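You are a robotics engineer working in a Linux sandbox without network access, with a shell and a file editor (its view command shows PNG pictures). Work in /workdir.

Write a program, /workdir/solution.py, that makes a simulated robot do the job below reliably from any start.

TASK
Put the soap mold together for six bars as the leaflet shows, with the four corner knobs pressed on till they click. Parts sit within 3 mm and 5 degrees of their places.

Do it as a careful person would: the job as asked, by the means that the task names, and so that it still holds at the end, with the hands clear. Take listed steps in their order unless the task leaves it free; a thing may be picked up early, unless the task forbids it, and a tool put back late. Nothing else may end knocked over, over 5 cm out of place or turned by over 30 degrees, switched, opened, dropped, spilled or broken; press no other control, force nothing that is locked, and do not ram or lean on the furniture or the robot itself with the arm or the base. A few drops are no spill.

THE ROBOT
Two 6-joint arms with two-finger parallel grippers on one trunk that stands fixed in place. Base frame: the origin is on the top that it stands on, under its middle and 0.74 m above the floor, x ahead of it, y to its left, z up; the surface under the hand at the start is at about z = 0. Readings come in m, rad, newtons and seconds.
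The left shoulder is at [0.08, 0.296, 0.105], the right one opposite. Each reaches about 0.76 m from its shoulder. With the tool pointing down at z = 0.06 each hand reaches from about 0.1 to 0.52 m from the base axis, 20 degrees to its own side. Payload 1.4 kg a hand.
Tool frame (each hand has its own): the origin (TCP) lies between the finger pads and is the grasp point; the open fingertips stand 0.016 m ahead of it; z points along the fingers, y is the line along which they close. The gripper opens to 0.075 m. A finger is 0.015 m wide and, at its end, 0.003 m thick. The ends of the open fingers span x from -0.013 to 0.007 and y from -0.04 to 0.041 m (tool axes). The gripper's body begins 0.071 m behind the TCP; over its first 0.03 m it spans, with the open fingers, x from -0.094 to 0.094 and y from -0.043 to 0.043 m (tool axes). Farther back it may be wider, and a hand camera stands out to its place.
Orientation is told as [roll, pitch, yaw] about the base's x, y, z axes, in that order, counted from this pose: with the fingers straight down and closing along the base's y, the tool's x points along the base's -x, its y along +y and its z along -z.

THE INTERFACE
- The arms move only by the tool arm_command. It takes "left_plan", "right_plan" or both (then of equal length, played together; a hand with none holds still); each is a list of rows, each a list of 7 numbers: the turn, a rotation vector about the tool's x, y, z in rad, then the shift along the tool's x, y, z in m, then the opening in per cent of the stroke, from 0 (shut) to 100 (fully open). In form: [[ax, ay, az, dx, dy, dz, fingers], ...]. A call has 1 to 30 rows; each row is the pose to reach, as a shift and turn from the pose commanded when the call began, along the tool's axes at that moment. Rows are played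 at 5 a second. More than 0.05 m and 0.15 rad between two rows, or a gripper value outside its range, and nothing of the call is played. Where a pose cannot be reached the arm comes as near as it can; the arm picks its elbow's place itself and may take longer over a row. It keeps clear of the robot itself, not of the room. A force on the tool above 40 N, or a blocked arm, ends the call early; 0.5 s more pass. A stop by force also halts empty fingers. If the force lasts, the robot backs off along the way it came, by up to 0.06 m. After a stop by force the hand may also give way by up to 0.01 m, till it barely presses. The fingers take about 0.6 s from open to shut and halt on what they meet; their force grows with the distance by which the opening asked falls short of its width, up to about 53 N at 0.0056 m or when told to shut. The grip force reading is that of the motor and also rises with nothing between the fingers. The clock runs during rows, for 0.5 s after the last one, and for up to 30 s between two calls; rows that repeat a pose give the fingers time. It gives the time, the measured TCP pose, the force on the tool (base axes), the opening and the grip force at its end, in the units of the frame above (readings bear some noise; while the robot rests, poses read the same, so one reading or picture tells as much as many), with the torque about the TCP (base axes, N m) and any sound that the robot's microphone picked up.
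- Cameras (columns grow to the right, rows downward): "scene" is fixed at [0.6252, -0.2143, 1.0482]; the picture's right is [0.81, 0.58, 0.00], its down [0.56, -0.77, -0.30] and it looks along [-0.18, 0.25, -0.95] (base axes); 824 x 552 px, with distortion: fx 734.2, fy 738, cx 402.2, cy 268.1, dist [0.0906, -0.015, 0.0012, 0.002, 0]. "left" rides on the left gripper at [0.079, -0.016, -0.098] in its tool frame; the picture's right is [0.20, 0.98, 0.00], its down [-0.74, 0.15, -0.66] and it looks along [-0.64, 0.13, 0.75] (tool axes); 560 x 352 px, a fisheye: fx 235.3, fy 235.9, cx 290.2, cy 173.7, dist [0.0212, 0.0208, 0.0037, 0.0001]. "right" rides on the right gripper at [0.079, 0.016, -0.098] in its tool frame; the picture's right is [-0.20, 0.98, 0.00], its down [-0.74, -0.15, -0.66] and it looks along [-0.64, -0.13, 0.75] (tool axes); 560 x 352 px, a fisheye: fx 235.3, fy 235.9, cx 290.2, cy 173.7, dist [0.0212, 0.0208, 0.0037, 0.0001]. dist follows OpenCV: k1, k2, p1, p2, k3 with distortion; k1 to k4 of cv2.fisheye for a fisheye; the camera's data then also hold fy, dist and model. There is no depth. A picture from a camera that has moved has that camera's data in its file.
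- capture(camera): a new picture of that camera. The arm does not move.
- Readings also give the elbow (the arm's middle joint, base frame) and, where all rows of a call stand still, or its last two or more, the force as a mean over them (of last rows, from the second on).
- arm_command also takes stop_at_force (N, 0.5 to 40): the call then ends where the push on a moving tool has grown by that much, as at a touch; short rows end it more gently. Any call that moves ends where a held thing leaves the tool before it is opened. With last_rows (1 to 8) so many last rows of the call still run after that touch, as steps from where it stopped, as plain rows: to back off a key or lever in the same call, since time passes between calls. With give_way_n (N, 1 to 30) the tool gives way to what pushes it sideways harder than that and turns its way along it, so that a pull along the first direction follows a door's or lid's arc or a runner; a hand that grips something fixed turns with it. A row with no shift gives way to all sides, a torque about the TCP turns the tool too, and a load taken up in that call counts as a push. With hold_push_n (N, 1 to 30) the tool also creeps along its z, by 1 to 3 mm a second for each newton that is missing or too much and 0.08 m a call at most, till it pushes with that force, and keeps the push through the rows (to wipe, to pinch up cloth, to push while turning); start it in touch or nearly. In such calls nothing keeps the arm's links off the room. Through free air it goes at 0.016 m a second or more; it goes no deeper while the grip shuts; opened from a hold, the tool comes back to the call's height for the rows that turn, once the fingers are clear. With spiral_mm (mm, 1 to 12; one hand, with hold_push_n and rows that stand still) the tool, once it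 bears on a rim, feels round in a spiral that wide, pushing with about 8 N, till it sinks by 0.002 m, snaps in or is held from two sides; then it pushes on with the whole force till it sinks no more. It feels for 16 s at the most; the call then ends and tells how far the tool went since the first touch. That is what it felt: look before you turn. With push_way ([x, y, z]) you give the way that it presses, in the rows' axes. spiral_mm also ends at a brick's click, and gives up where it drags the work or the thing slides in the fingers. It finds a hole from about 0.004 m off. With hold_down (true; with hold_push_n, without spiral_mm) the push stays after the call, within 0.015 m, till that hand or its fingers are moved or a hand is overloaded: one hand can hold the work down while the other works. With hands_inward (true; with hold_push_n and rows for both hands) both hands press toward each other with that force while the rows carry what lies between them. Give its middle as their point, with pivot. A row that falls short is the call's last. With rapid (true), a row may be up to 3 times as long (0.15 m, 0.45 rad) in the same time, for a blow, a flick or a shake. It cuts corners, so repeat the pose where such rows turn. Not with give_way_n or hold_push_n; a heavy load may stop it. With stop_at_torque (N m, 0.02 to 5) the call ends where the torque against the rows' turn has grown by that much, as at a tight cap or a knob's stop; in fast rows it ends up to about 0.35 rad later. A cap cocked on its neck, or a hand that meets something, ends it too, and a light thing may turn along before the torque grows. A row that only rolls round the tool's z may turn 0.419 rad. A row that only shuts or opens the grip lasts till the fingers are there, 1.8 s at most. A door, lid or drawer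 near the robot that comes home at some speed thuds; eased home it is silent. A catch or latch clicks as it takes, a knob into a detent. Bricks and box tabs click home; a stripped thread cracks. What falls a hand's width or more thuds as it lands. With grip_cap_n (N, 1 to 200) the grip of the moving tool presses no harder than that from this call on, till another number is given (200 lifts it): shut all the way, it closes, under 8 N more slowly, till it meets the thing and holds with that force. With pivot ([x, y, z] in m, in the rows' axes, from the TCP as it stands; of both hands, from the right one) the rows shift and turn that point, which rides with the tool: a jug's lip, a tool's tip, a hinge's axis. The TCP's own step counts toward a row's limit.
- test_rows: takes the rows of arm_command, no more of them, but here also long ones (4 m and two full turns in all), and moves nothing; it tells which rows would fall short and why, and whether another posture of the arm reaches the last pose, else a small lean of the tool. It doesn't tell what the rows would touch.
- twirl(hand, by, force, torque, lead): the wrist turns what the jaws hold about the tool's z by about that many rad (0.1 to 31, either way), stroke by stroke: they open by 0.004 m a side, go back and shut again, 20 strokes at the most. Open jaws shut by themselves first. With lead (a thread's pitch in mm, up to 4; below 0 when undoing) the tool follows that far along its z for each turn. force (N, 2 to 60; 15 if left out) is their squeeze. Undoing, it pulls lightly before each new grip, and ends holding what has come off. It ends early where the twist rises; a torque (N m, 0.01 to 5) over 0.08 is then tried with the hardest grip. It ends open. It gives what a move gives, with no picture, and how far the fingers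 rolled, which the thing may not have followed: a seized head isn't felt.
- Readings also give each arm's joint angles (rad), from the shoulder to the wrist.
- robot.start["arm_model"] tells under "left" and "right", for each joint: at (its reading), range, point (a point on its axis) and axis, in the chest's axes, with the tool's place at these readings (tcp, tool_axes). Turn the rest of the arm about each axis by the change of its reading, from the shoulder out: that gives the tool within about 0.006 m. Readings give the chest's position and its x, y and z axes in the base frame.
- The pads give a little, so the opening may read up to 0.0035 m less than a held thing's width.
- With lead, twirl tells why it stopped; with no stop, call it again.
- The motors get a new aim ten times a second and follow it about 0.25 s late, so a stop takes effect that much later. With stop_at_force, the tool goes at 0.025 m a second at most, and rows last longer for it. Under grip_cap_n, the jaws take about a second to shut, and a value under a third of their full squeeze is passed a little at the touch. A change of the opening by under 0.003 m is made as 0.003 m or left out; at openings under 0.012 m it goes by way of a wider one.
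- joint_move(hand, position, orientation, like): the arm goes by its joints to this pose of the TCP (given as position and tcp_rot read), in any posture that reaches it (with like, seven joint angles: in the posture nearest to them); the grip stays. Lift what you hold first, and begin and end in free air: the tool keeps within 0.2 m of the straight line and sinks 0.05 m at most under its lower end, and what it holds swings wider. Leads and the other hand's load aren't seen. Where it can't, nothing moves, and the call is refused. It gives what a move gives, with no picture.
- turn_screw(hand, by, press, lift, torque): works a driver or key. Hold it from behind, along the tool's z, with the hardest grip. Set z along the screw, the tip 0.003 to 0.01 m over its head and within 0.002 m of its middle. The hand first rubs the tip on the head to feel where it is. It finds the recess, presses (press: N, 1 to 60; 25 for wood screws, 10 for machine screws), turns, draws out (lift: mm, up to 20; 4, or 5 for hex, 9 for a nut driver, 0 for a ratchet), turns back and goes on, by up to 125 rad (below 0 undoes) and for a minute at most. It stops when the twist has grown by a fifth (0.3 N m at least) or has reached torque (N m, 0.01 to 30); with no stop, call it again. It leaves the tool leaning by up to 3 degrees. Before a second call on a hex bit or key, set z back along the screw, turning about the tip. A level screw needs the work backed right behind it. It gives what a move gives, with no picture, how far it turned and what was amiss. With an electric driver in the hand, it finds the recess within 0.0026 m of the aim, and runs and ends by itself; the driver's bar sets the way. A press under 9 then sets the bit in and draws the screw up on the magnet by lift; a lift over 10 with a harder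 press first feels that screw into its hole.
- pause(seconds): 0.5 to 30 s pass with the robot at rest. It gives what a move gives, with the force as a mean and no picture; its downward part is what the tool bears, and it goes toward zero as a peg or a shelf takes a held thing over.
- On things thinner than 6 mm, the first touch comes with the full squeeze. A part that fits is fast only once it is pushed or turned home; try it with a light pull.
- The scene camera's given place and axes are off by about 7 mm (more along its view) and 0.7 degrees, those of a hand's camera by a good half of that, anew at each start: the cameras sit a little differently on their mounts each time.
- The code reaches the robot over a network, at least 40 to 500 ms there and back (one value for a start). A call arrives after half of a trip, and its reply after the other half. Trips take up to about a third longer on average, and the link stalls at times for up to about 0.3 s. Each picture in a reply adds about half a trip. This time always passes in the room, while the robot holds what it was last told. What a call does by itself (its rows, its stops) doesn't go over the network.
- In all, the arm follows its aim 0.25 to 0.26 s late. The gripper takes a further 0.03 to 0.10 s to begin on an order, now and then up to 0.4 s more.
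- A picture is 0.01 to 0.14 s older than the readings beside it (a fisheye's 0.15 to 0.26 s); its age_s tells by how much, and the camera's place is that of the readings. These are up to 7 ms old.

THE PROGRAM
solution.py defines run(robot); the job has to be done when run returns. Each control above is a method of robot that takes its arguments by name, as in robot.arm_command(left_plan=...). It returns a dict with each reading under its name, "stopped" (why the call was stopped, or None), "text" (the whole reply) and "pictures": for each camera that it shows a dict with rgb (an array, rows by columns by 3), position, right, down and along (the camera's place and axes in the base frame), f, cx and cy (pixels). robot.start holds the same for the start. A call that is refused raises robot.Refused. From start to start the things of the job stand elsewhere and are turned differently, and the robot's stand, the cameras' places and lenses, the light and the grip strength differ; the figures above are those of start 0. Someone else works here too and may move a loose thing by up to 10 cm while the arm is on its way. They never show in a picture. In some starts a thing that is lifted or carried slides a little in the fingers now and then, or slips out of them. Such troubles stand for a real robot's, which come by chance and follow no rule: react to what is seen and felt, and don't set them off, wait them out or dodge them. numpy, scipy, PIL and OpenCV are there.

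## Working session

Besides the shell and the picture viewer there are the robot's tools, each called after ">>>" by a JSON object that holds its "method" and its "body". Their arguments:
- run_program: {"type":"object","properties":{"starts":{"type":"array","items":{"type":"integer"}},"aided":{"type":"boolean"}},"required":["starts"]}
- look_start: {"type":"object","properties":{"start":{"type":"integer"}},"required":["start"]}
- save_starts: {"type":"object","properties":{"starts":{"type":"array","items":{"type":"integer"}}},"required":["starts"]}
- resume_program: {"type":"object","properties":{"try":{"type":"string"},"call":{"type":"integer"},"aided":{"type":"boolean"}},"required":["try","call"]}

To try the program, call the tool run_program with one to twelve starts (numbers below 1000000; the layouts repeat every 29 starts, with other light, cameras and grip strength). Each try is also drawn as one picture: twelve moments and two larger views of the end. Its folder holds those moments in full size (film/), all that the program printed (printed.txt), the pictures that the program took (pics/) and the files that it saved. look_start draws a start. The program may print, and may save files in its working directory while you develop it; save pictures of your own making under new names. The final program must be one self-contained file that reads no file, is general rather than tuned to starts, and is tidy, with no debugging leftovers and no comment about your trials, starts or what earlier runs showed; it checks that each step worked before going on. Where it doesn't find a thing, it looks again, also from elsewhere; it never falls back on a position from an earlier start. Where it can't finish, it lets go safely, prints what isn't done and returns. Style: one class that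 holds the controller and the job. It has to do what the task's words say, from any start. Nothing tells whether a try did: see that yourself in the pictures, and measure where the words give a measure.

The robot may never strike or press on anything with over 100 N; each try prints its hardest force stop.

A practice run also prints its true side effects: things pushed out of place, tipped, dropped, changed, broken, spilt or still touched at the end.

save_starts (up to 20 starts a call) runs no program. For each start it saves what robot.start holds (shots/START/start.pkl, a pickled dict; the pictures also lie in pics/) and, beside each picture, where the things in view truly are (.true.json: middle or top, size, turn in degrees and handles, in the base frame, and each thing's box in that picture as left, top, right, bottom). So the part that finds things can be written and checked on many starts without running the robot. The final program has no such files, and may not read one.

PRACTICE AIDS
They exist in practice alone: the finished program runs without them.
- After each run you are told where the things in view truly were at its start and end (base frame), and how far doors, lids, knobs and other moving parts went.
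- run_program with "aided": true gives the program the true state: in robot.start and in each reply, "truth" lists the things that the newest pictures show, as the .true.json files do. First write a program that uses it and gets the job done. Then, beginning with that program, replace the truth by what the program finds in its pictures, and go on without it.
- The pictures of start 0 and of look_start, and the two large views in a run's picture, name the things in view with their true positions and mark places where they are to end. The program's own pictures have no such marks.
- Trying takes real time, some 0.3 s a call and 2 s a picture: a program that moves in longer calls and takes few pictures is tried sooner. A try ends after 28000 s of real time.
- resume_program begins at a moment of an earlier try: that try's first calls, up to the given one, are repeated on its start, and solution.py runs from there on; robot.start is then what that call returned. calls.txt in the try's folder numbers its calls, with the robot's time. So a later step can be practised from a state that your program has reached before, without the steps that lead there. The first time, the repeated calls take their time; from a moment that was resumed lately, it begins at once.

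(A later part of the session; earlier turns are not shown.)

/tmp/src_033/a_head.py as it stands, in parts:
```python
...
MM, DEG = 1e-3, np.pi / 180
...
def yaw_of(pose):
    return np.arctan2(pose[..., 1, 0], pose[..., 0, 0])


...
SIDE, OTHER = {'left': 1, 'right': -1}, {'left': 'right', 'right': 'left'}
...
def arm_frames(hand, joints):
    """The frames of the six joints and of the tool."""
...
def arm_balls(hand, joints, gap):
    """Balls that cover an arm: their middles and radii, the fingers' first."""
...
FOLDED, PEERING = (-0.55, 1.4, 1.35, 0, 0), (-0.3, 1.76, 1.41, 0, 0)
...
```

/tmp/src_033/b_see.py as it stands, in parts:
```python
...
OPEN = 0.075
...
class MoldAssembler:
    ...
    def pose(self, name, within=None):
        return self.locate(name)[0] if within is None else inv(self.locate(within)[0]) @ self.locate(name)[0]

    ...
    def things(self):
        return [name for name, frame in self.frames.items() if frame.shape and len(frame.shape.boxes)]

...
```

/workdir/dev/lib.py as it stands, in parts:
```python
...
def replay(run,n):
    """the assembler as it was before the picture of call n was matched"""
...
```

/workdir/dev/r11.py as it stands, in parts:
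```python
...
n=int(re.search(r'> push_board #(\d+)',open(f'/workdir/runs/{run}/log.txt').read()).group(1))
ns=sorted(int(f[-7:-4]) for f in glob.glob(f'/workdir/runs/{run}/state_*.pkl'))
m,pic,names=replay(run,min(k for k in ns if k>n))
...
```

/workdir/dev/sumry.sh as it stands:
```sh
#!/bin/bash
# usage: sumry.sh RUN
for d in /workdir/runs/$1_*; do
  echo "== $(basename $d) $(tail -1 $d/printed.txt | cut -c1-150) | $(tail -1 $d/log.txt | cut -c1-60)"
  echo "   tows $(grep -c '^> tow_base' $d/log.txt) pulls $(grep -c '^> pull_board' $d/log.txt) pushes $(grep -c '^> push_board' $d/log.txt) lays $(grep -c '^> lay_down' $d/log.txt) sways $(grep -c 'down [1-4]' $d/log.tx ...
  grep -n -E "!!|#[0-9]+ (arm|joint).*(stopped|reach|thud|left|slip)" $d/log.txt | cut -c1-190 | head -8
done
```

```bash
cd /workdir; dev/sumry.sh 033; grep -v "^  #" runs/033_start366/log.txt | cut -c1-200 | head -90
```

```text
== 033_start350 The mold is put together. | rss 371 calls 385 clock 728.6 cpu 75.374302543
   tows 0 pulls 0 pushes 0 lays 1 sways 5 press 24 16 20 20  ends 0.5 0.7 0.5 0.2 0.3 0.4  -0.3 -0.1 -0.5 0.2 
== 033_start351 The mold is put together. | rss 418 calls 480 clock 962.9 cpu 101.007989584
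   tows 2 pulls 1 pushes 1 lays 2 sways 8 press 16 20 24 16  ends 0.1 -0.1 -0.3 -0.2 -0.3 0.6 0.2 1.1 0.6 0.3 0.2 
== 033_start353 The mold is put together. | rss 330 calls 446 clock 830.4 cpu 97.193025784
   tows 3 pulls 1 pushes 1 lays 0 sways 7 press 20 20 20 16  ends -0.2 0.2 0.1 -0.2 -0.4 0.8 0.5 0.9 0.6 0.4 0.1 
24:!! mishap the base is not where it was expected
== 033_start360 The mold is put together. | rss 405 calls 516 clock 1017.3 cpu 99.979704169
   tows 2 pulls 1 pushes 1 lays 1 sways 8 press 20 16 16 20  ends 1.4  -0.3 -0.3 0.2 0.5 0.5 1.1 0.7 0.3 0.3 
381:!! mishap the left hand does not get at the knob 3
== 033_start361 The mold is put together. | rss 369 calls 500 clock 941.4 cpu 101.102722751
   tows 1 pulls 1 pushes 1 lays 3 sways 10 press 24 24 20 12  ends 1.4  -0.2 -0.7 -0.2 0.9 0.9 -0.4 -0.3 -0.2 -0.6 
== 033_start362 The mold is put together. | rss 375 calls 483 clock 887.1 cpu 102.419459798
   tows 2 pulls 1 pushes 1 lays 2 sways 7 press 20 24 16 20  ends -0.2 0.5 -0.2 -0.1  1.2 0.8 1.1 0.7  0.1 
== 033_start365 The mold is put together. | rss 418 calls 452 clock 822.2 cpu 95.217356337
   tows 1 pulls 1 pushes 1 lays 2 sways 5 press 16 16 12 24  ends 0.1 0.6 0.1 0.2 -0.1  0.9  0.7 0.7 0.2 
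== 033_start366 Gave up, as nothing brings the job on. Not done: a long wall is not in place, a long wall is not in place, a short wall is not in place, a short wall  | rss 348 calls 264 clock 606.1 cpu 123.576875404
   tows 17 pulls 0 pushes 0 lays 0 sways 0 press  ends 
== 033_start370 Gave up, as no hand gets at the knob 3. Not done: a knob is not in place. | rss 313 calls 582 clock 1161.2 cpu 106.159598066
   tows 0 pulls 0 pushes 0 lays 0 sways 9 press 20 16 20  ends 0.5 -0.5 1.9 -0.4 -0.3 0.5 0.6 -0.3 -0.5 -0.6 
328:!! mishap the left hand has not got hold of the knob 3
349:!! mishap the left hand has not got hold of the knob 3
370:!! mishap the left hand has not got hold of the knob 3
391:!! mishap the left hand has not got hold of the knob 3
423:!! mishap the left hand has not got hold of the knob 3
444:!! mishap the left hand has not got hold of the knob 3
472:!! mishap the left hand has not got hold of the knob 3
488:!! mishap no hand gets at the knob 3
== 033_start373 The mold is put together. | rss 322 calls 410 clock 715.6 cpu 84.015978487
   tows 1 pulls 0 pushes 0 lays 1 sways 5 press 16 24 16 16  ends 0.5 1.4 -0.2 0.2  0.6 0.8 0.4 0.3 0.5 -0.2 
== 033_start374 The mold is put together. | rss 408 calls 466 clock 875.7 cpu 104.74187152
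   tows 1 pulls 1 pushes 1 lays 2 sways 9 press 16 24 16 16  ends 0.5 0.7 -0.1  0.4 0.6 0.6 1.2 0.6 0.7 0.3 
== 033_start376 The mold is put together. | rss 400 calls 483 clock 878.3 cpu 100.334575861
   tows 2 pulls 1 pushes 1 lays 2 sways 10 press 20 16 20 16  ends 0.1 0.9 0.4 1.4 0.2 0.4 0.4 0.9  0.6 0.5 
> survey #6 t=12 []
   at base [0.517 0.048] 71 | long board [0.799 0.097] -1 | short board [0.796 0.103] -90 knobs 4
> tow_base #9 t=24 ['right', 0.024]
> reach_for #9 t=24 ['right', 'base', 0.05, 0.05]
     reach miss [-0.6 -0.7  1. ]
   tow plan [ 0.355 -0.14 ] 80 from [0.512 0.035] 70
> survey #21 t=58 []
   at base [ 0.364 -0.133] 76 | long board [0.797 0.095] -1 | short board [0.795 0.1  ] -90 knobs 4
> tow_base #23 t=62 ['right', 0.024]
> reach_for #23 t=62 ['right', 'base', 0.05, 0.05]
     reach miss [-0.4 -0.8 -0.4]
   tow plan [ 0.379 -0.136] 70 from [ 0.364 -0.135] 76
> survey #35 t=91 []
   at base [ 0.377 -0.13 ] 69 | long board [0.797 0.095] -1 | short board [0.794 0.1  ] -90 knobs 4
> tow_base #37 t=96 ['right', 0.024]
> reach_for #37 t=96 ['right', 'base', 0.05, 0.05]
     reach miss [ 0.7  0.3 -0.6]
   tow plan [ 0.379 -0.154] 70 from [ 0.377 -0.13 ] 69
> survey #50 t=126 []
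   at base [ 0.378 -0.142] 72 | long board [0.797 0.094] -1 | short board [0.794 0.099] -90 knobs 4
> tow_base #52 t=131 ['right', 0.024]
> reach_for #52 t=131 ['right', 'base', 0.05, 0.05]
     reach miss [0.2 0.6 0.2]
   tow plan [ 0.366 -0.163] 80 from [ 0.378 -0.142] 72
> survey #63 t=158 []
   at base [ 0.364 -0.147] 81 | long board [0.797 0.094] -1 | short board [0.794 0.099] -90 knobs 4
> tow_base #65 t=163 ['right', 0.024]
> reach_for #65 t=163 ['right', 'base', 0.05, 0.05]
     reach miss [ 0.3 -0.7  0.4]
   tow plan [ 0.34  -0.173] 81 from [ 0.362 -0.147] 81
> survey #76 t=190 []
   at base [ 0.348 -0.163] 77 | long board [0.796 0.094] -1 | short board [0.793 0.099] -90 knobs 4
> tow_base #78 t=195 ['right', 0.024]
> reach_for #78 t=195 ['right', 'base', 0.05, 0.05]
     reach miss [-0.1  0.1 -0.3]
   tow plan [ 0.343 -0.183] 81 from [ 0.348 -0.163] 77
> survey #89 t=222 []
   at base [ 0.348 -0.178] 83 | long board [0.796 0.093] -1 | short board [0.793 0.098] -90 knobs 4
> tow_base #91 t=227 ['right', 0.024]
> reach_for #91 t=227 ['right', 'base', 0.05, 0.05]
     reach miss [-0.5 -0.7 -0.5]
   tow plan [ 0.345 -0.155] 80 from [ 0.348 -0.178] 83
> survey #102 t=257 []
   at base [ 0.343 -0.168] 80 | long board [0.796 0.093] -1 | short board [0.793 0.099] -90 knobs 4
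> tow_base #104 t=261 ['right', 0.024]
> reach_for #104 t=261 ['right', 'base', 0.05, 0.05]
     reach miss [0.3 0.4 0.9]
   tow plan [ 0.319 -0.193] 80 from [ 0.343 -0.168] 80
> survey #115 t=289 []
   at base [ 0.326 -0.185] 77 | long board [0.795 0.093] -1 | short board [0.792 0.098] -90 knobs 4
> tow_base #117 t=294 ['right', 0.024]
> reach_for #117 t=294 ['right', 'base', 0.05, 0.05]
     reach miss [-0.8  0.2  0.2]
   tow plan [ 0.338 -0.164] 70 from [ 0.326 -0.185] 77
> survey #128 t=321 []
   at base [ 0.332 -0.157] 67 | long board [0.795 0.093] -1 | short board [0.792 0.098] -90 knobs 4
> tow_base #130 t=326 ['right', 0.024]
> reach_for #130 t=326 ['right', 'base', 0.05, 0.05]
     reach miss [-0.3  0.1 -1.5]
   tow plan [ 0.311 -0.162] 70 from [ 0.331 -0.157] 67
> survey #143 t=356 []
   at base [ 0.327 -0.151] 70 | long board [0.794 0.093] -1 | short board [0.791 0.097] -90 knobs 4
> tow_base #145 t=360 ['right', 0.024]
> reach_for #145 t=360 ['right', 'base', 0.05, 0.05]
     reach miss [0.1 0.3 0.4]
   tow plan [ 0.329 -0.176] 71 from [ 0.327 -0.151] 70
> survey #156 t=388 []
   at base [ 0.328 -0.163] 73 | long board [0.794 0.093] -1 | short board [0.791 0.098] -90 knobs 4
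> tow_base #158 t=394 ['right', 0.024]
> reach_for #158 t=394 ['right', 'base', 0.05, 0.05]
     reach miss [-0.3  0.1 -0.5]
   tow plan [ 0.348 -0.158] 69 from [ 0.327 -0.163] 73
> survey #169 t=422 []
   at base [ 0.339 -0.158] 67 | long board [0.794 0.093] -1 | short board [0.791 0.097] -90 knobs 4
> tow_base #171 t=428 ['right', 0.024]
> reach_for #171 t=428 ['right', 'base', 0.05, 0.05]
     reach miss [-0.5  0.3 -0.8]
   tow plan [ 0.318 -0.164] 71 from [ 0.339 -0.159] 67
> survey #182 t=458 []
   at base [ 0.333 -0.151] 72 | long board [0.794 0.092] -1 | short board [0.791 0.097] -90 knobs 4
> tow_base #184 t=462 ['right', 0.024]
> reach_for #184 t=462 ['right', 'base', 0.05, 0.05]
     reach miss [-0.1  0.1 -1. ]
   tow plan [ 0.336 -0.176] 71 from [ 0.333 -0.151] 72
> survey #195 t=491 []
   at base [ 0.337 -0.168] 75 | long board [0.794 0.092] -1 | short board [0.791 0.097] -90 knobs 4
> tow_base #197 t=497 ['right', 0.024]
> reach_for #197 t=497 ['right', 'base', 0.05, 0.05]
     reach miss [0.4 0.1 0.1]
   tow plan [ 0.342 -0.149] 71 from [ 0.337 -0.168] 75
```

```bash
cd /workdir; head -30 runs/033_start366/log.txt | cut -c1-220; ls runs/033_start366 | head -30; sed -n 305,372p runs/033_start370/log.txt | cut -c1-200
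```

```text
  #3 t=6 left camera: left_fingers=0.96/162
  #6 t=12 right camera: right_fingers=0.96/170
> survey #6 t=12 []
  #7 t=12 scene: base=0.27/88
  #7 t=12 scene: long_board=0.73/227 long_wall_0=0.89/95 long_wall_1=0.92/94 long_divider_2=0.85/104
  #7 t=12 scene: short_board=0.53/163 short_wall_0=0.52/26 short_wall_1=0.50/42 cross_divider_2=0.44/65 cross_divider_3=0.45/74
  #7 t=12 scene: leaflet=0.69/196
  #9 t=24 left camera: long_board=0.44/42 long_wall_0=0.50/38 short_board=0.62/47 leaflet=0.93/113
  #9 t=24 left camera: base=0.67/332
   at base [0.517 0.048] 71 | long board [0.799 0.097] -1 | short board [0.796 0.103] -90 knobs 4
> tow_base #9 t=24 ['right', 0.024]
> reach_for #9 t=24 ['right', 'base', 0.05, 0.05]
  #12 t=37 right camera: base=0.68/577 long_board=0.60/64 long_wall_0=0.75/44 long_wall_1=0.57/33 short_board=0.51/80 cross_divider_2=0.39/35 cross_divider_3=0.40/50
  #14 t=40 right camera: base=0.74/606
     reach miss [-0.6 -0.7  1. ]
   tow plan [ 0.355 -0.14 ] 80 from [0.512 0.035] 70
> survey #21 t=58 []
  #23 t=62 scene: base=0.82/219
  #23 t=62 scene: long_board=0.72/120 long_wall_0=0.90/56 long_wall_1=0.96/68 long_divider_2=0.91/84
  #23 t=62 scene: short_board=0.54/158 short_wall_0=0.68/35 short_wall_1=0.48/42 cross_divider_2=0.45/65 cross_divider_3=0.44/76
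  #23 t=62 scene: leaflet=0.72/189
   at base [ 0.364 -0.133] 76 | long board [0.797 0.095] -1 | short board [0.795 0.1  ] -90 knobs 4
> tow_base #23 t=62 ['right', 0.024]
> reach_for #23 t=62 ['right', 'base', 0.05, 0.05]
  #25 t=73 right camera: base=0.78/391 long_board=0.73/53 long_wall_0=0.74/35 long_wall_1=0.68/42 short_board=0.44/81 cross_divider_2=0.30/37 cross_divider_3=0.40/45
  #27 t=75 right camera: base=0.73/455
     reach miss [-0.4 -0.8 -0.4]
   tow plan [ 0.379 -0.136] 70 from [ 0.364 -0.135] 76
> survey #35 t=91 []
  #37 t=96 scene: base=0.79/211
calls.txt
film
film.png
log.txt
o003.jpg
o006.jpg
o007.jpg
o009.jpg
o012.jpg
o014.jpg
o023.jpg
o025.jpg
o027.jpg
o037.jpg
o039.jpg
o041.jpg
o052.jpg
o054.jpg
o056.jpg
o065.jpg
o067.jpg
o069.jpg
o078.jpg
o080.jpg
o082.jpg
o091.jpg
o093.jpg
o095.jpg
o104.jpg
o106.jpg
  #359 t=720 scene: short_board=0.81/302
  #359 t=720 scene: leaflet=0.87/174
   at base [0.326 0.23 ] 21 | long board [ 0.404 -0.093] -88 | short board [0.381 0.489] -89 knobs 1
> fit_knob #359 t=720 []
> inspect #359 t=720 ['knob 3']
     rests 0/8:-6 88/15:-5 88/15:-6 88/15:-4 88/15:-2 88/15:-0 88/15:-4
> survey #362 t=731 []
  #365 t=740 scene: base=0.86/173 long_wall_0=0.75/61 long_wall_1=0.95/57 long_divider_2=0.94/65 short_wall_0=0.90/41 short_wall_1=0.89/32 cross_divider_2=0.88/59 cross_divider_3=0.89/57
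  #365 t=740 scene: long_board=0.85/303
  #365 t=740 scene: short_board=0.82/299
  #365 t=740 scene: leaflet=0.88/174
   at base [0.326 0.23 ] 21 | long board [ 0.404 -0.093] -88 | short board [0.381 0.489] -89 knobs 0
  #367 t=749 left camera: base=0.73/302 long_wall_0=0.84/95 long_wall_1=0.87/62 long_divider_2=0.91/79 short_wall_0=0.77/71 short_wall_1=0.66/27 cross_divider_2=0.80/89 cross_divider_3=0.80/70 long_bo
> inspect #367 t=749 ['knob 3']
  #369 t=756 left camera: short_board=0.72/476
     rests 0/9:-4 88/15:-4 88/15:-7 88/15:-8 88/15:14 88/15:-4 88/15:-7 0/19:-7 88/25:1 88/25:-5 88/25:-7 88/25:18 88/25:2 88/25:-8 32/15:5
  #369 t=756 left camera: knob_3=0.63/92
   knob plan knob 3 0 None [0.472 0.385 0.025] [-0.053  0.998  0.034]
  #371 t=763 left camera: knob_3=0.48/76 base=0.70/176 long_wall_0=0.80/66 cross_divider_3=0.81/44 short_board=0.83/319
> reach_for #371 t=763 ['left', 'knob 3', 0.046, 0.05]
  #373 t=766 left camera: knob_3=0.60/76 base=0.68/176 long_wall_0=0.84/66 short_wall_1=0.97/25 cross_divider_3=0.81/45 short_board=0.84/319
  #375 t=768 left camera: knob_3=0.51/83
     reach miss [ 0.2 -0.6 -0.9]
!! mishap the left hand has not got hold of the knob 3
    ~~~~~~~~~^^^^^^^^^^^^^^^^^^^^^^^^^^^^^^^^^^^^^^^^^^^^^^^^^^^^    ~~~~~~~~~~~~~^^^^^^^^^^^^^^^^^^^^^^^^^^^^^^^^^^^^^^^^^^^^^^^^^^^^^^^^^^^^^^^^^^^^^^^^^^^^
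> withdraw #381 t=775 ['left']
> withdraw #392 t=790 ['right']
> survey #392 t=790 []
  #395 t=799 scene: base=0.85/175 long_wall_0=0.72/61 long_wall_1=0.95/57 long_divider_2=0.94/66 short_wall_0=0.92/41 short_wall_1=0.87/33 cross_divider_2=0.89/59 cross_divider_3=0.88/58
  #395 t=799 scene: long_board=0.85/304
  #395 t=799 scene: short_board=0.79/303
  #395 t=799 scene: leaflet=0.88/174
   at base [0.326 0.23 ] 21 | long board [ 0.405 -0.093] -88 | short board [0.391 0.488] -86 knobs 1
> fit_knob #395 t=799 []
> inspect #395 t=799 ['knob 3']
  #397 t=808 left camera: short_board=0.69/342
     rests 0/8:-1 88/15:-3 88/15:-1 88/15:-3 88/15:-4 88/15:-4 88/15:-2 0/18:1 88/25:-3 88/25:-6 88/25:-6 88/25:-1 88/25:-8 88/25:-7 32/15:13
  #397 t=808 left camera: knob_3=0.66/88
   knob plan knob 3 0 None [0.527 0.407 0.015] [0.576 0.017 0.818]
  #399 t=812 left camera: knob_3=0.66/93 short_board=0.72/337
> reach_for #399 t=812 ['left', 'knob 3', 0.046, 0.05]
  #401 t=814 left camera: knob_3=0.60/91 short_board=0.71/333
  #403 t=816 left camera: knob_3=0.67/98
     reach miss [-0.2 -0.7 -1.6]
!! mishap the left hand has not got hold of the knob 3
    ~~~~~~~~~^^^^^^^^^^^^^^^^^^^^^^^^^^^^^^^^^^^^^^^^^^^^^^^^^^^^    ~~~~~~~~~~~~~^^^^^^^^^^^^^^^^^^^^^^^^^^^^^^^^^^^^^^^^^^^^^^^^^^^^^^^^^^^^^^^^^^^^^^^^^^^^
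> withdraw #410 t=824 ['left']
> withdraw #421 t=840 ['right']
> survey #421 t=840 []
  #423 t=846 scene: base=0.86/173 long_wall_0=0.73/61 long_wall_1=0.95/57 long_divider_2=0.94/66 short_wall_0=0.89/41 short_wall_1=0.88/33 cross_divider_2=0.88/59 cross_divider_3=0.86/59
  #423 t=846 scene: long_board=0.85/304
  #423 t=846 scene: short_board=0.80/302
  #423 t=846 scene: leaflet=0.89/174
   at base [0.327 0.231] 21 | long board [ 0.405 -0.093] -88 | short board [0.392 0.488] -86 knobs 1
> fit_knob #423 t=846 []
> inspect #423 t=846 ['knob 3']
  #425 t=854 left camera: short_board=0.70/335
     rests 0/8:4 88/15:-1 88/15:-0 88/15:-6 88/15:-6 88/15:-4 88/15:-2 0/18:-2 88/25:-8 88/25:-9 88/25:-6 88/25:-1 88/25:-8 88/25:-8 32/15:14
  #425 t=854 left camera: knob_3=0.73/92
   knob plan knob 3 0 None [0.527 0.406 0.015] [0.578 0.005 0.816]
  #427 t=858 left camera: knob_3=0.63/94 short_board=0.70/333
> reach_for #427 t=858 ['left', 'knob 3', 0.046, 0.05]
  #429 t=861 left camera: knob_3=0.64/93 short_board=0.71/334
  #431 t=863 left camera: knob_3=0.66/88
     reach miss [1.3 0.2 0.3]
!! mishap the left hand has not got hold of the knob 3
    ~~~~~~~~~^^^^^^^^^^^^^^^^^^^^^^^^^^^^^^^^^^^^^^^^^^^^^^^^^^^^    ~~~~~~~~~~~~~^^^^^^^^^^^^^^^^^^^^^^^^^^^^^^^^^^^^^^^^^^^^^^^^^^^^^^^^^^^^^^^^^^^^^^^^^^^^
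> withdraw #438 t=871 ['left']
```

View /workdir/runs/033_start366/o007.jpg

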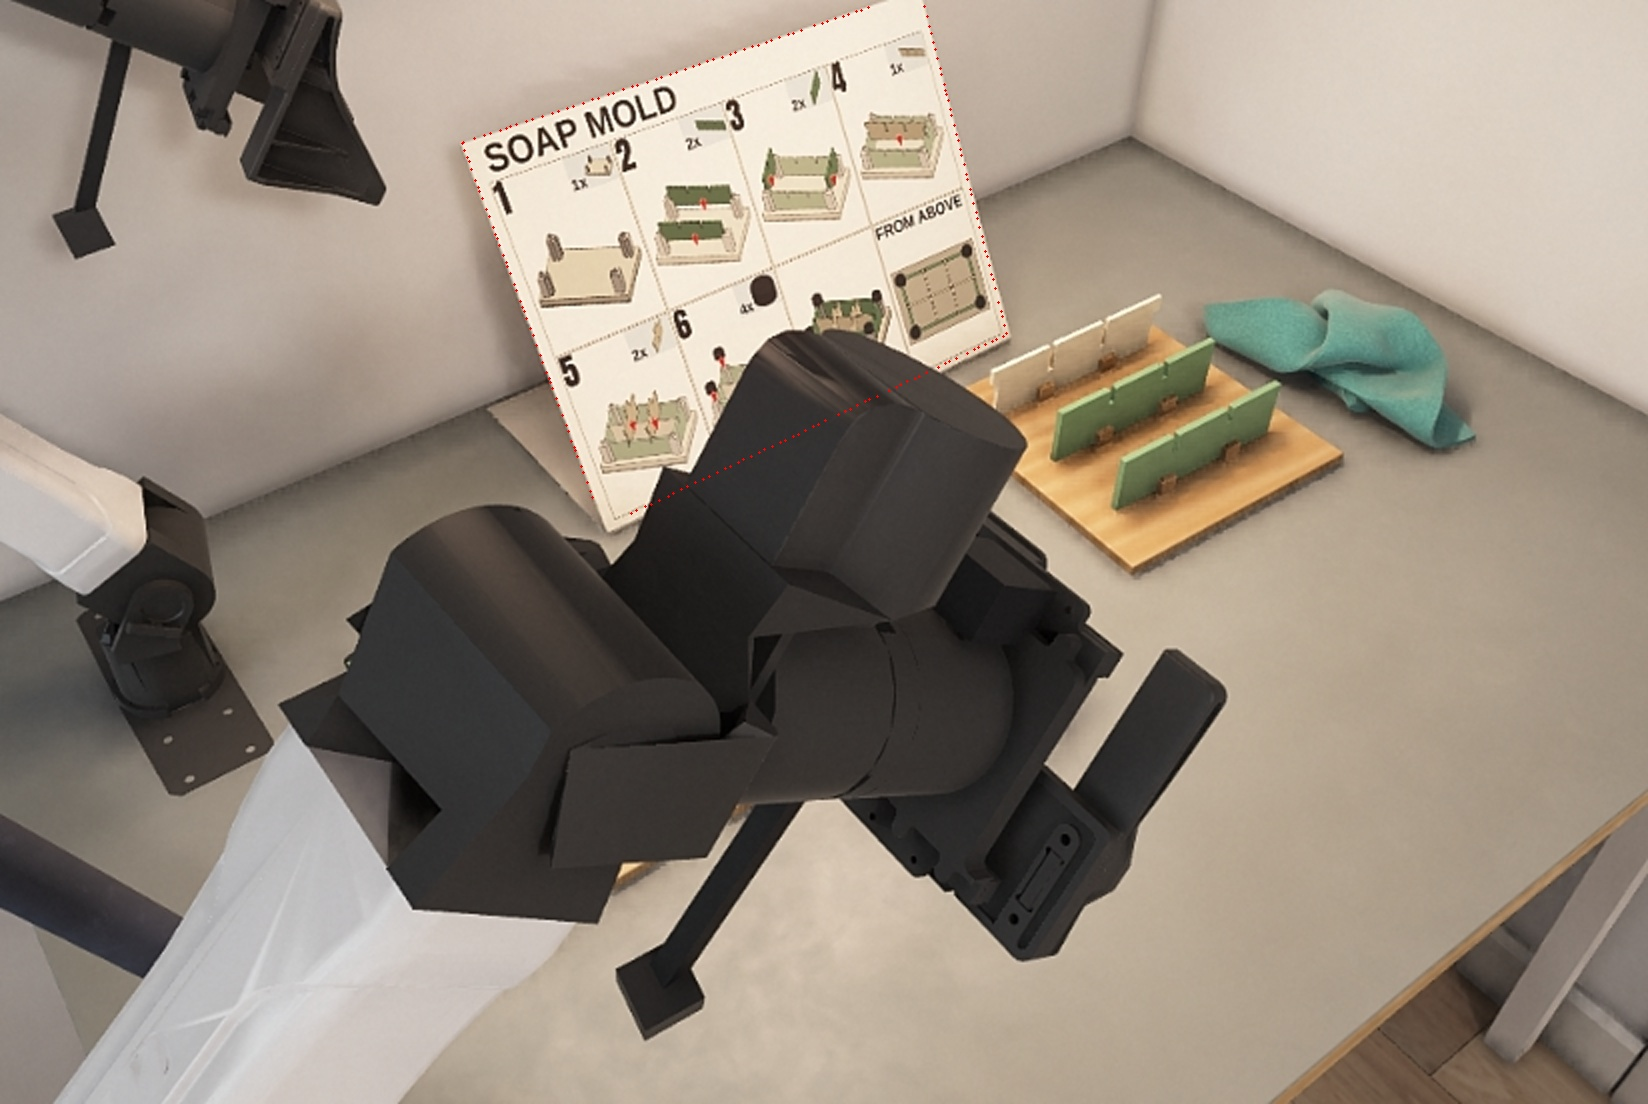

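View /workdir/runs/033_start370/o395.jpg

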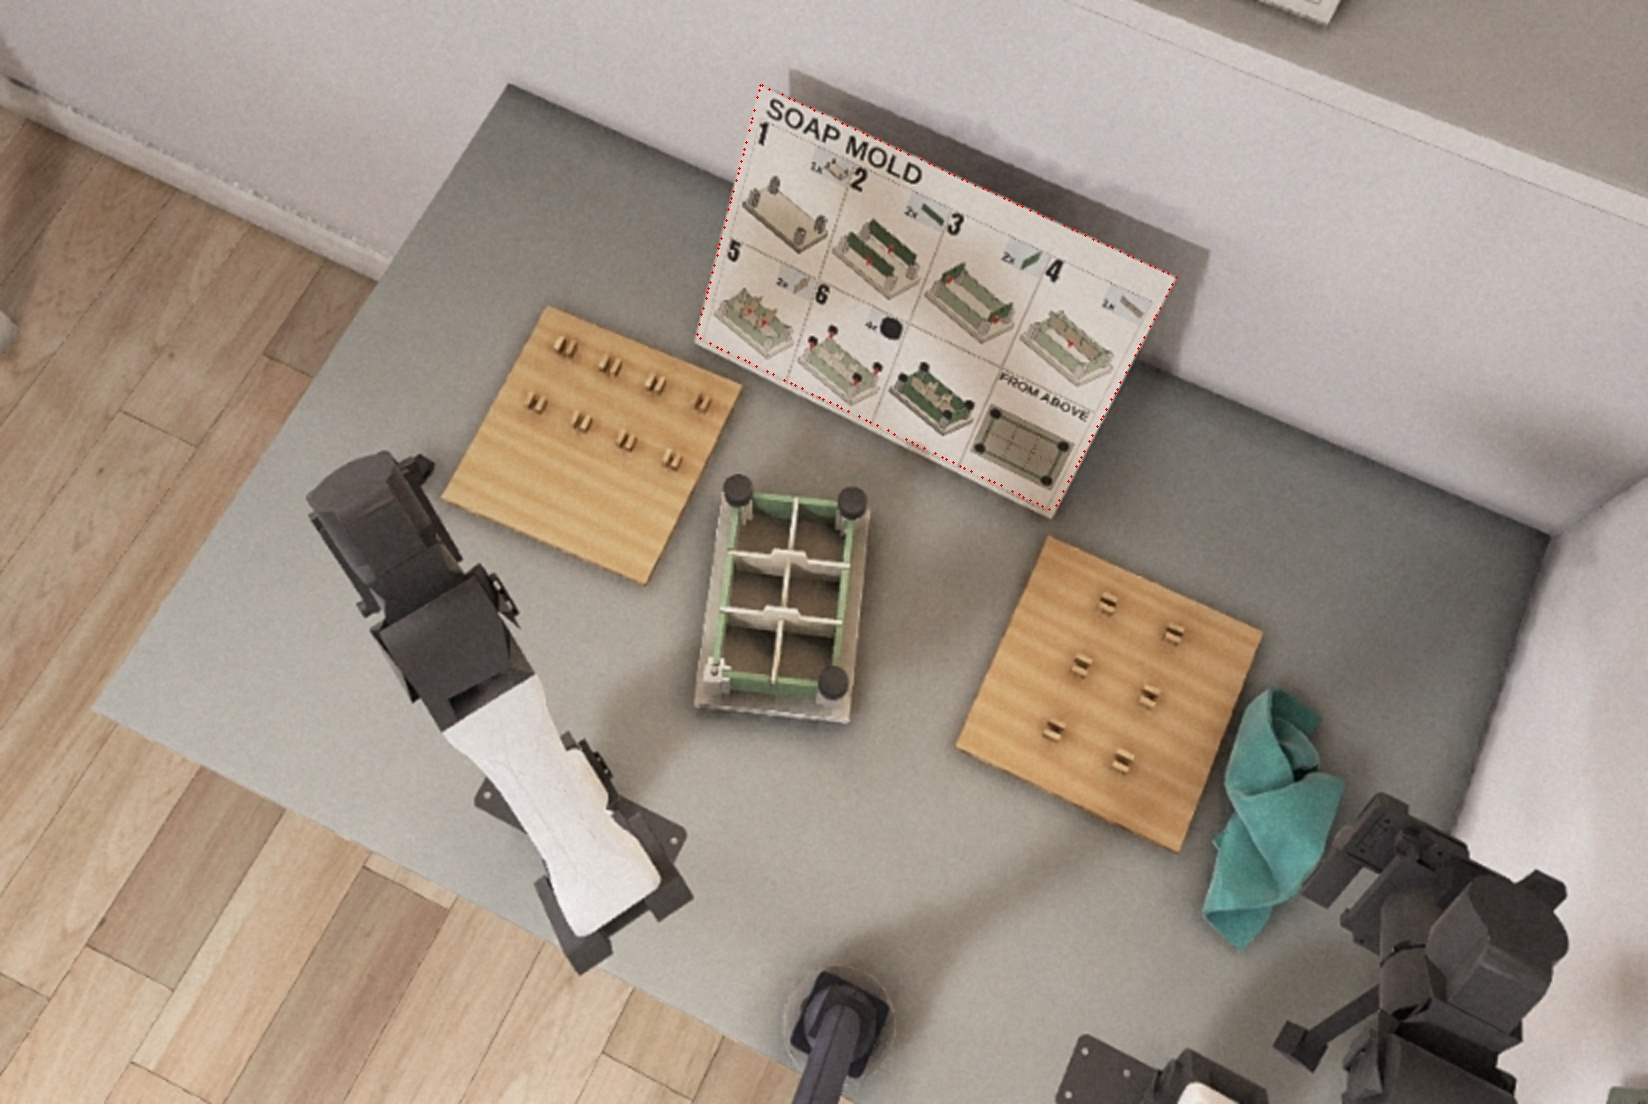

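```bash
cd /workdir/dev; cat mont.py; python3 -c "
import cv2,numpy as np
ims=[cv2.imread(f'/workdir/runs/033_start370/o{n}.jpg') for n in (367,369,397,403)]
cv2.imwrite('/tmp/v370.jpg',cv2.resize(np.vstack([np.hstack(ims[:2]),np.hstack(ims[2:])]),None,fx=0.8,fy=0.8))"; ls ../shots | wc -l; ls ../shots | tr '\n' ' '
```

```text
import sys,cv2,numpy as np
def mont(ims,cols,out,scale=1):
    ims=[cv2.resize(i,None,fx=scale,fy=scale,interpolation=cv2.INTER_CUBIC if scale>1 else cv2.INTER_AREA) if scale!=1 else i for i in ims]
    h=max(i.shape[0] for i in ims);w=max(i.shape[1] for i in ims)
    rows=(len(ims)+cols-1)//cols
    M=np.zeros((rows*h,cols*w,3),np.uint8)
    for k,i in enumerate(ims): M[k//cols*h:k//cols*h+i.shape[0],k%cols*w:k%cols*w+i.shape[1]]=i
    cv2.imwrite(out,M)
if __name__=='__main__':
    cols=int(sys.argv[1]);sc=float(sys.argv[2]);ims=[]
    for f in sys.argv[3:]:
        i=cv2.imread(f);cv2.putText(i,f.split('/')[-1][:-4],(3,14),0,0.5,(0,255,255),1);ims.append(i)
    mont(ims,cols,'/workdir/dev/m.png',sc)
def crop(f,x0,y0,w,h,s=5,gamma=1,step=20):
    i=cv2.imread(f) if isinstance(f,str) else f
    i=i[y0:y0+h,x0:x0+w]; i=(255*(i/255.)**gamma).astype(np.uint8); i=cv2.resize(i,None,fx=s,fy=s,interpolation=cv2.INTER_CUBIC)
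    for x in range((x0+9)//10*10,x0+w,10):
        X=int((x-x0+.5)*s); cv2.line(i,(X,0),(X,6),(0,0,255),1)
        if x%step==0: cv2.putText(i,str(x),(X-12,18),0,0.4,(0,0,255),1)
    for y in range((y0+9)//10*10,y0+h,10):
        Y=int((y-y0+.5)*s); cv2.line(i,(0,Y),(6,Y),(0,0,255),1)
        if y%step==0: cv2.putText(i,str(y),(8,Y+4),0,0.4,(0,0,255),1)
    return i
32
0 1 10 11 12 13 14 15 16 17 18 19 2 20 21 22 23 24 25 26 27 28 29 3 30 31 4 5 6 7 8 9 
```

View /tmp/v370.jpg

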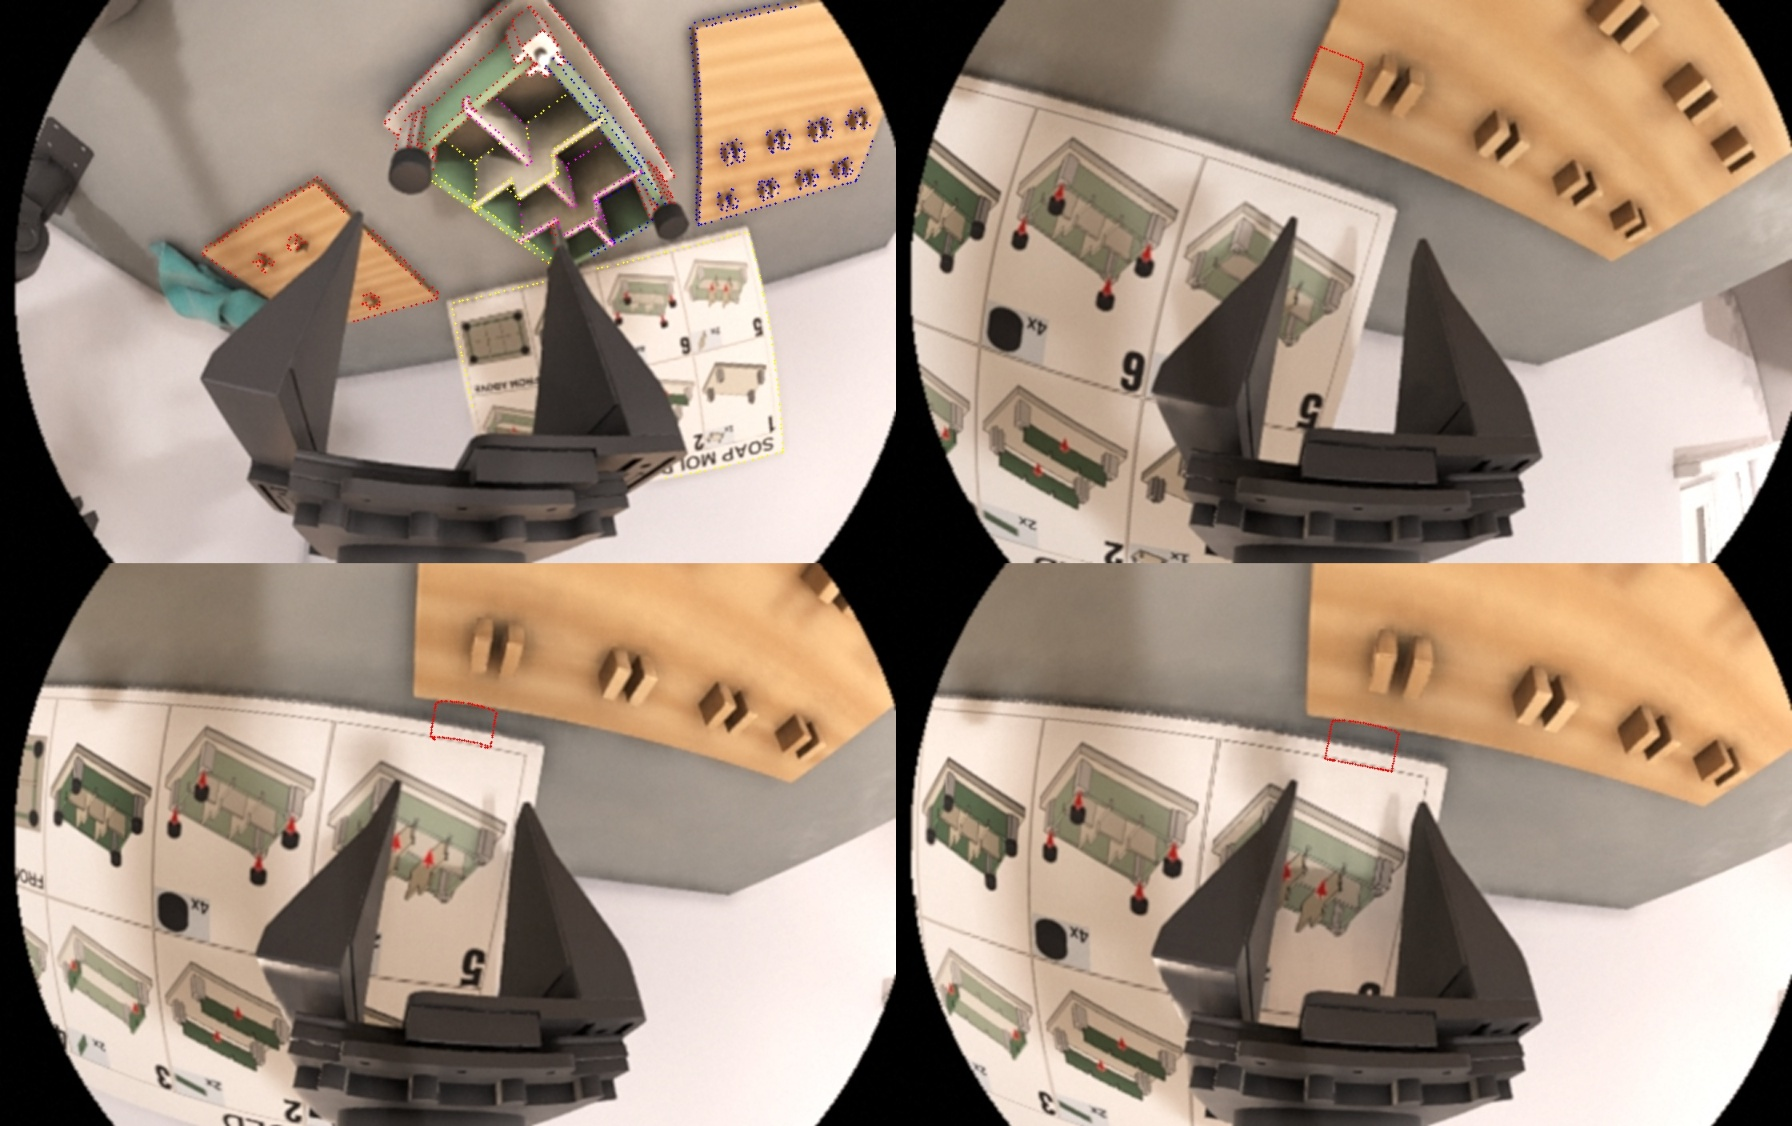

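```bash
cd /workdir/dev; export OMP_NUM_THREADS=1 OPENBLAS_NUM_THREADS=1
cat > p1.py <<'EOF'
from lib import *
import re
log=lambda *a:None
rows=[]
for d in sorted(glob.glob('/workdir/runs/03[123]*'))+sorted(glob.glob('/workdir/runs/02[4-9]*')):
    run=os.path.basename(d)
    S=sorted(glob.glob(d+'/state_*.pkl'))
    if len(S)<8: continue
    n=int(S[4][-7:-4])
    try: m,pic,names=replay(run,n)
    except Exception as e: continue
    if 'leaflet' not in m.things(): continue
    st=int(run.split('start')[1])
    rows.append((st%29,st,m.pose('scene')[:3,3].round(2),[round(m.homes[h][0]/DEG) for h in SIDE],m.pose('leaflet')[:2,3].round(2),round(yaw_of(m.pose('leaflet'))/DEG),m.pose('short board')[:2,3].round(2)))
for r in sorted(rows,key=lambda r:r[:2]): print(*r)
j=np.r_[0,FOLDED];print(arm_frames('right',j)[:,:3,3]);mid,rad=arm_balls('right',j,OPEN);print((mid-rad[:,None]).min(0),(mid+rad[:,None]).max(0))
j=np.r_[0,PEERING];mid,rad=arm_balls('right',j,OPEN);print((mid-rad[:,None]).min(0),(mid+rad[:,None]).max(0))
EOF
python3 p1.py
```

```text
0 290 [ 0.73 -0.22  1.02] [-12, 0] [0.49 0.35] 0 [0.23 0.09]
1 117 [ 0.49 -0.21  1.08] [-12, 0] [0.47 0.35] 0 [0.22 0.11]
2 292 [0.09 0.31 1.09] [62, 0] [0.63 0.24] -89 [0.39 0.48]
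2 350 [ 0.09 -0.14  1.05] [62, 0] [0.64 0.23] -90 [0.39 0.47]
3 293 [ 0.3  -0.34  1.04] [-12, 0] [0.52 0.34] -1 [0.22 0.1 ]
3 322 [ 0.42 -0.21  1.08] [-12, 0] [0.51 0.33] 0 [0.22 0.09]
3 351 [ 0.35 -0.32  1.06] [-12, 0] [0.53 0.33] 0 [0.23 0.09]
4 120 [ 0.56 -0.27  1.08] [-12, 0] [0.46 0.33] -2 [0.23 0.09]
5 295 [ 0.62 -0.21  1.03] [0, 0] [0.45 0.36] 1 [0.21 0.08]
5 353 [ 0.46 -0.17  1.06] [-12, 0] [0.44 0.34] 1 [0.21 0.08]
6 122 [-0.2  -0.57  1.07] [-11, 0] [0.46 0.34] -2 [0.23 0.09]
6 122 [-0.19 -0.57  1.07] [-11, 0] [0.45 0.36] -1 [0.22 0.1 ]
7 123 [ 0.16 -0.22  1.05] [-12, 0] [0.5  0.36] 1 [0.22 0.1 ]
7 123 [ 0.17 -0.23  1.05] [-12, 0] [0.5  0.36] 2 [0.23 0.09]
7 326 [ 0.48 -0.33  1.06] [-12, 0] [0.48 0.35] 2 [0.21 0.09]
8 124 [ 0.22 -0.34  1.39] [-12, 0] [0.52 0.34] -1 [0.22 0.09]
9 299 [ 0.59 -0.52  1.34] [-11, 0] [0.49 0.36] 2 [0.22 0.1 ]
10 126 [ 0.64 -0.28  1.05] [-12, 0] [0.39 0.36] -1 [0.22 0.11]
11 301 [ 0.42 -0.31  1.04] [-12, 0] [0.48 0.34] 0 [0.22 0.08]
12 302 [ 0.64 -0.32  1.06] [-12, 0] [0.49 0.34] -2 [0.21 0.09]
12 331 [ 0.34 -0.31  1.06] [-12, 0] [0.5  0.33] -3 [0.22 0.09]
12 360 [ 0.2  -0.21  1.05] [-12, 0] [0.51 0.34] -5 [0.23 0.1 ]
13 303 [ 0.43 -0.18  1.08] [-12, 0] [0.5  0.33] 0 [0.22 0.09]
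13 332 [ 0.5  -0.19  1.09] [-12, 0] [0.51 0.33] 0 [0.23 0.09]
13 361 [-0.2  -0.32  1.22] [-12, 0] [0.5  0.34] 0 [0.23 0.09]
14 304 [ 0.54 -0.17  1.07] [-12, 0] [0.46 0.36] 0 [0.21 0.1 ]
14 362 [ 0.42 -0.21  1.07] [-12, 0] [0.48 0.32] 0 [0.22 0.08]
15 131 [ 0.69 -0.33  1.  ] [-12, 1] [0.41 0.34] 2 [0.23 0.08]
16 306 [ 0.51 -0.2   1.08] [-12, 0] [0.47 0.34] -2 [0.22 0.09]
17 336 [ 0.37 -0.21  1.05] [-12, 0] [0.5  0.34] -1 [0.23 0.08]
17 365 [ 0.28 -0.33  1.02] [-12, 0] [0.51 0.32] -2 [0.24 0.06]
18 337 [-0.08 -0.62  1.14] [-12, 0] [0.59 0.35] 0 [0.22 0.1 ]
18 366 [ 0.01 -0.51  0.79] [-12, 0] [0.6  0.35] 1 [0.8 0.1]
19 338 [ 0.53 -0.34  1.41] [-12, 0] [0.54 0.34] 0 [0.23 0.09]
20 136 [ 0.62 -0.29  1.08] [-12, 0] [0.49 0.35] 0 [0.2  0.09]
21 137 [ 0.25 -0.31  1.07] [-11, 0] [0.5  0.35] 0 [0.26 0.1 ]
21 340 [ 0.47 -0.24  1.12] [-11, 0] [0.47 0.33] 1 [0.23 0.09]
22 341 [-0.16 -0.29  0.88] [62, 0] [0.64 0.23] -92 [0.39 0.48]
22 370 [-0.06  0.05  1.44] [62, 0] [0.64 0.25] -91 [0.38 0.5 ]
23 342 [ 0.49 -0.2   1.06] [-12, 0] [0.49 0.34] 0 [0.22 0.09]
24 343 [ 0.45 -0.3   1.09] [-12, 0] [0.52 0.34] -3 [0.22 0.1 ]
25 344 [ 0.06 -0.08  1.05] [62, 0] [0.65 0.23] -88 [0.4  0.47]
25 373 [ 0.11 -0.08  1.09] [62, 0] [0.66 0.23] -89 [0.41 0.48]
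26 374 [ 0.72 -0.23  1.05] [-12, 0] [0.52 0.35] -2 [0.22 0.1 ]
27 143 [ 0.43 -0.2   1.07] [-12, 0] [0.51 0.34] -1 [0.22 0.1 ]
28 376 [ 0.65 -0.2   1.1 ] [-12, 0] [0.5  0.34] 0 [0.23 0.08]
[[ 0.06  -0.3    0.105]
 [ 0.08  -0.3    0.105]
 [-0.058 -0.3    0.33 ]
 [ 0.086 -0.3    0.537]
 [ 0.146 -0.3    0.493]
 [ 0.175 -0.3    0.473]
 [ 0.255 -0.3    0.36 ]]
[-0.108 -0.364  0.174] [ 0.272 -0.235  0.579]
[-0.048 -0.364  0.183] [ 0.344 -0.235  0.486]
```

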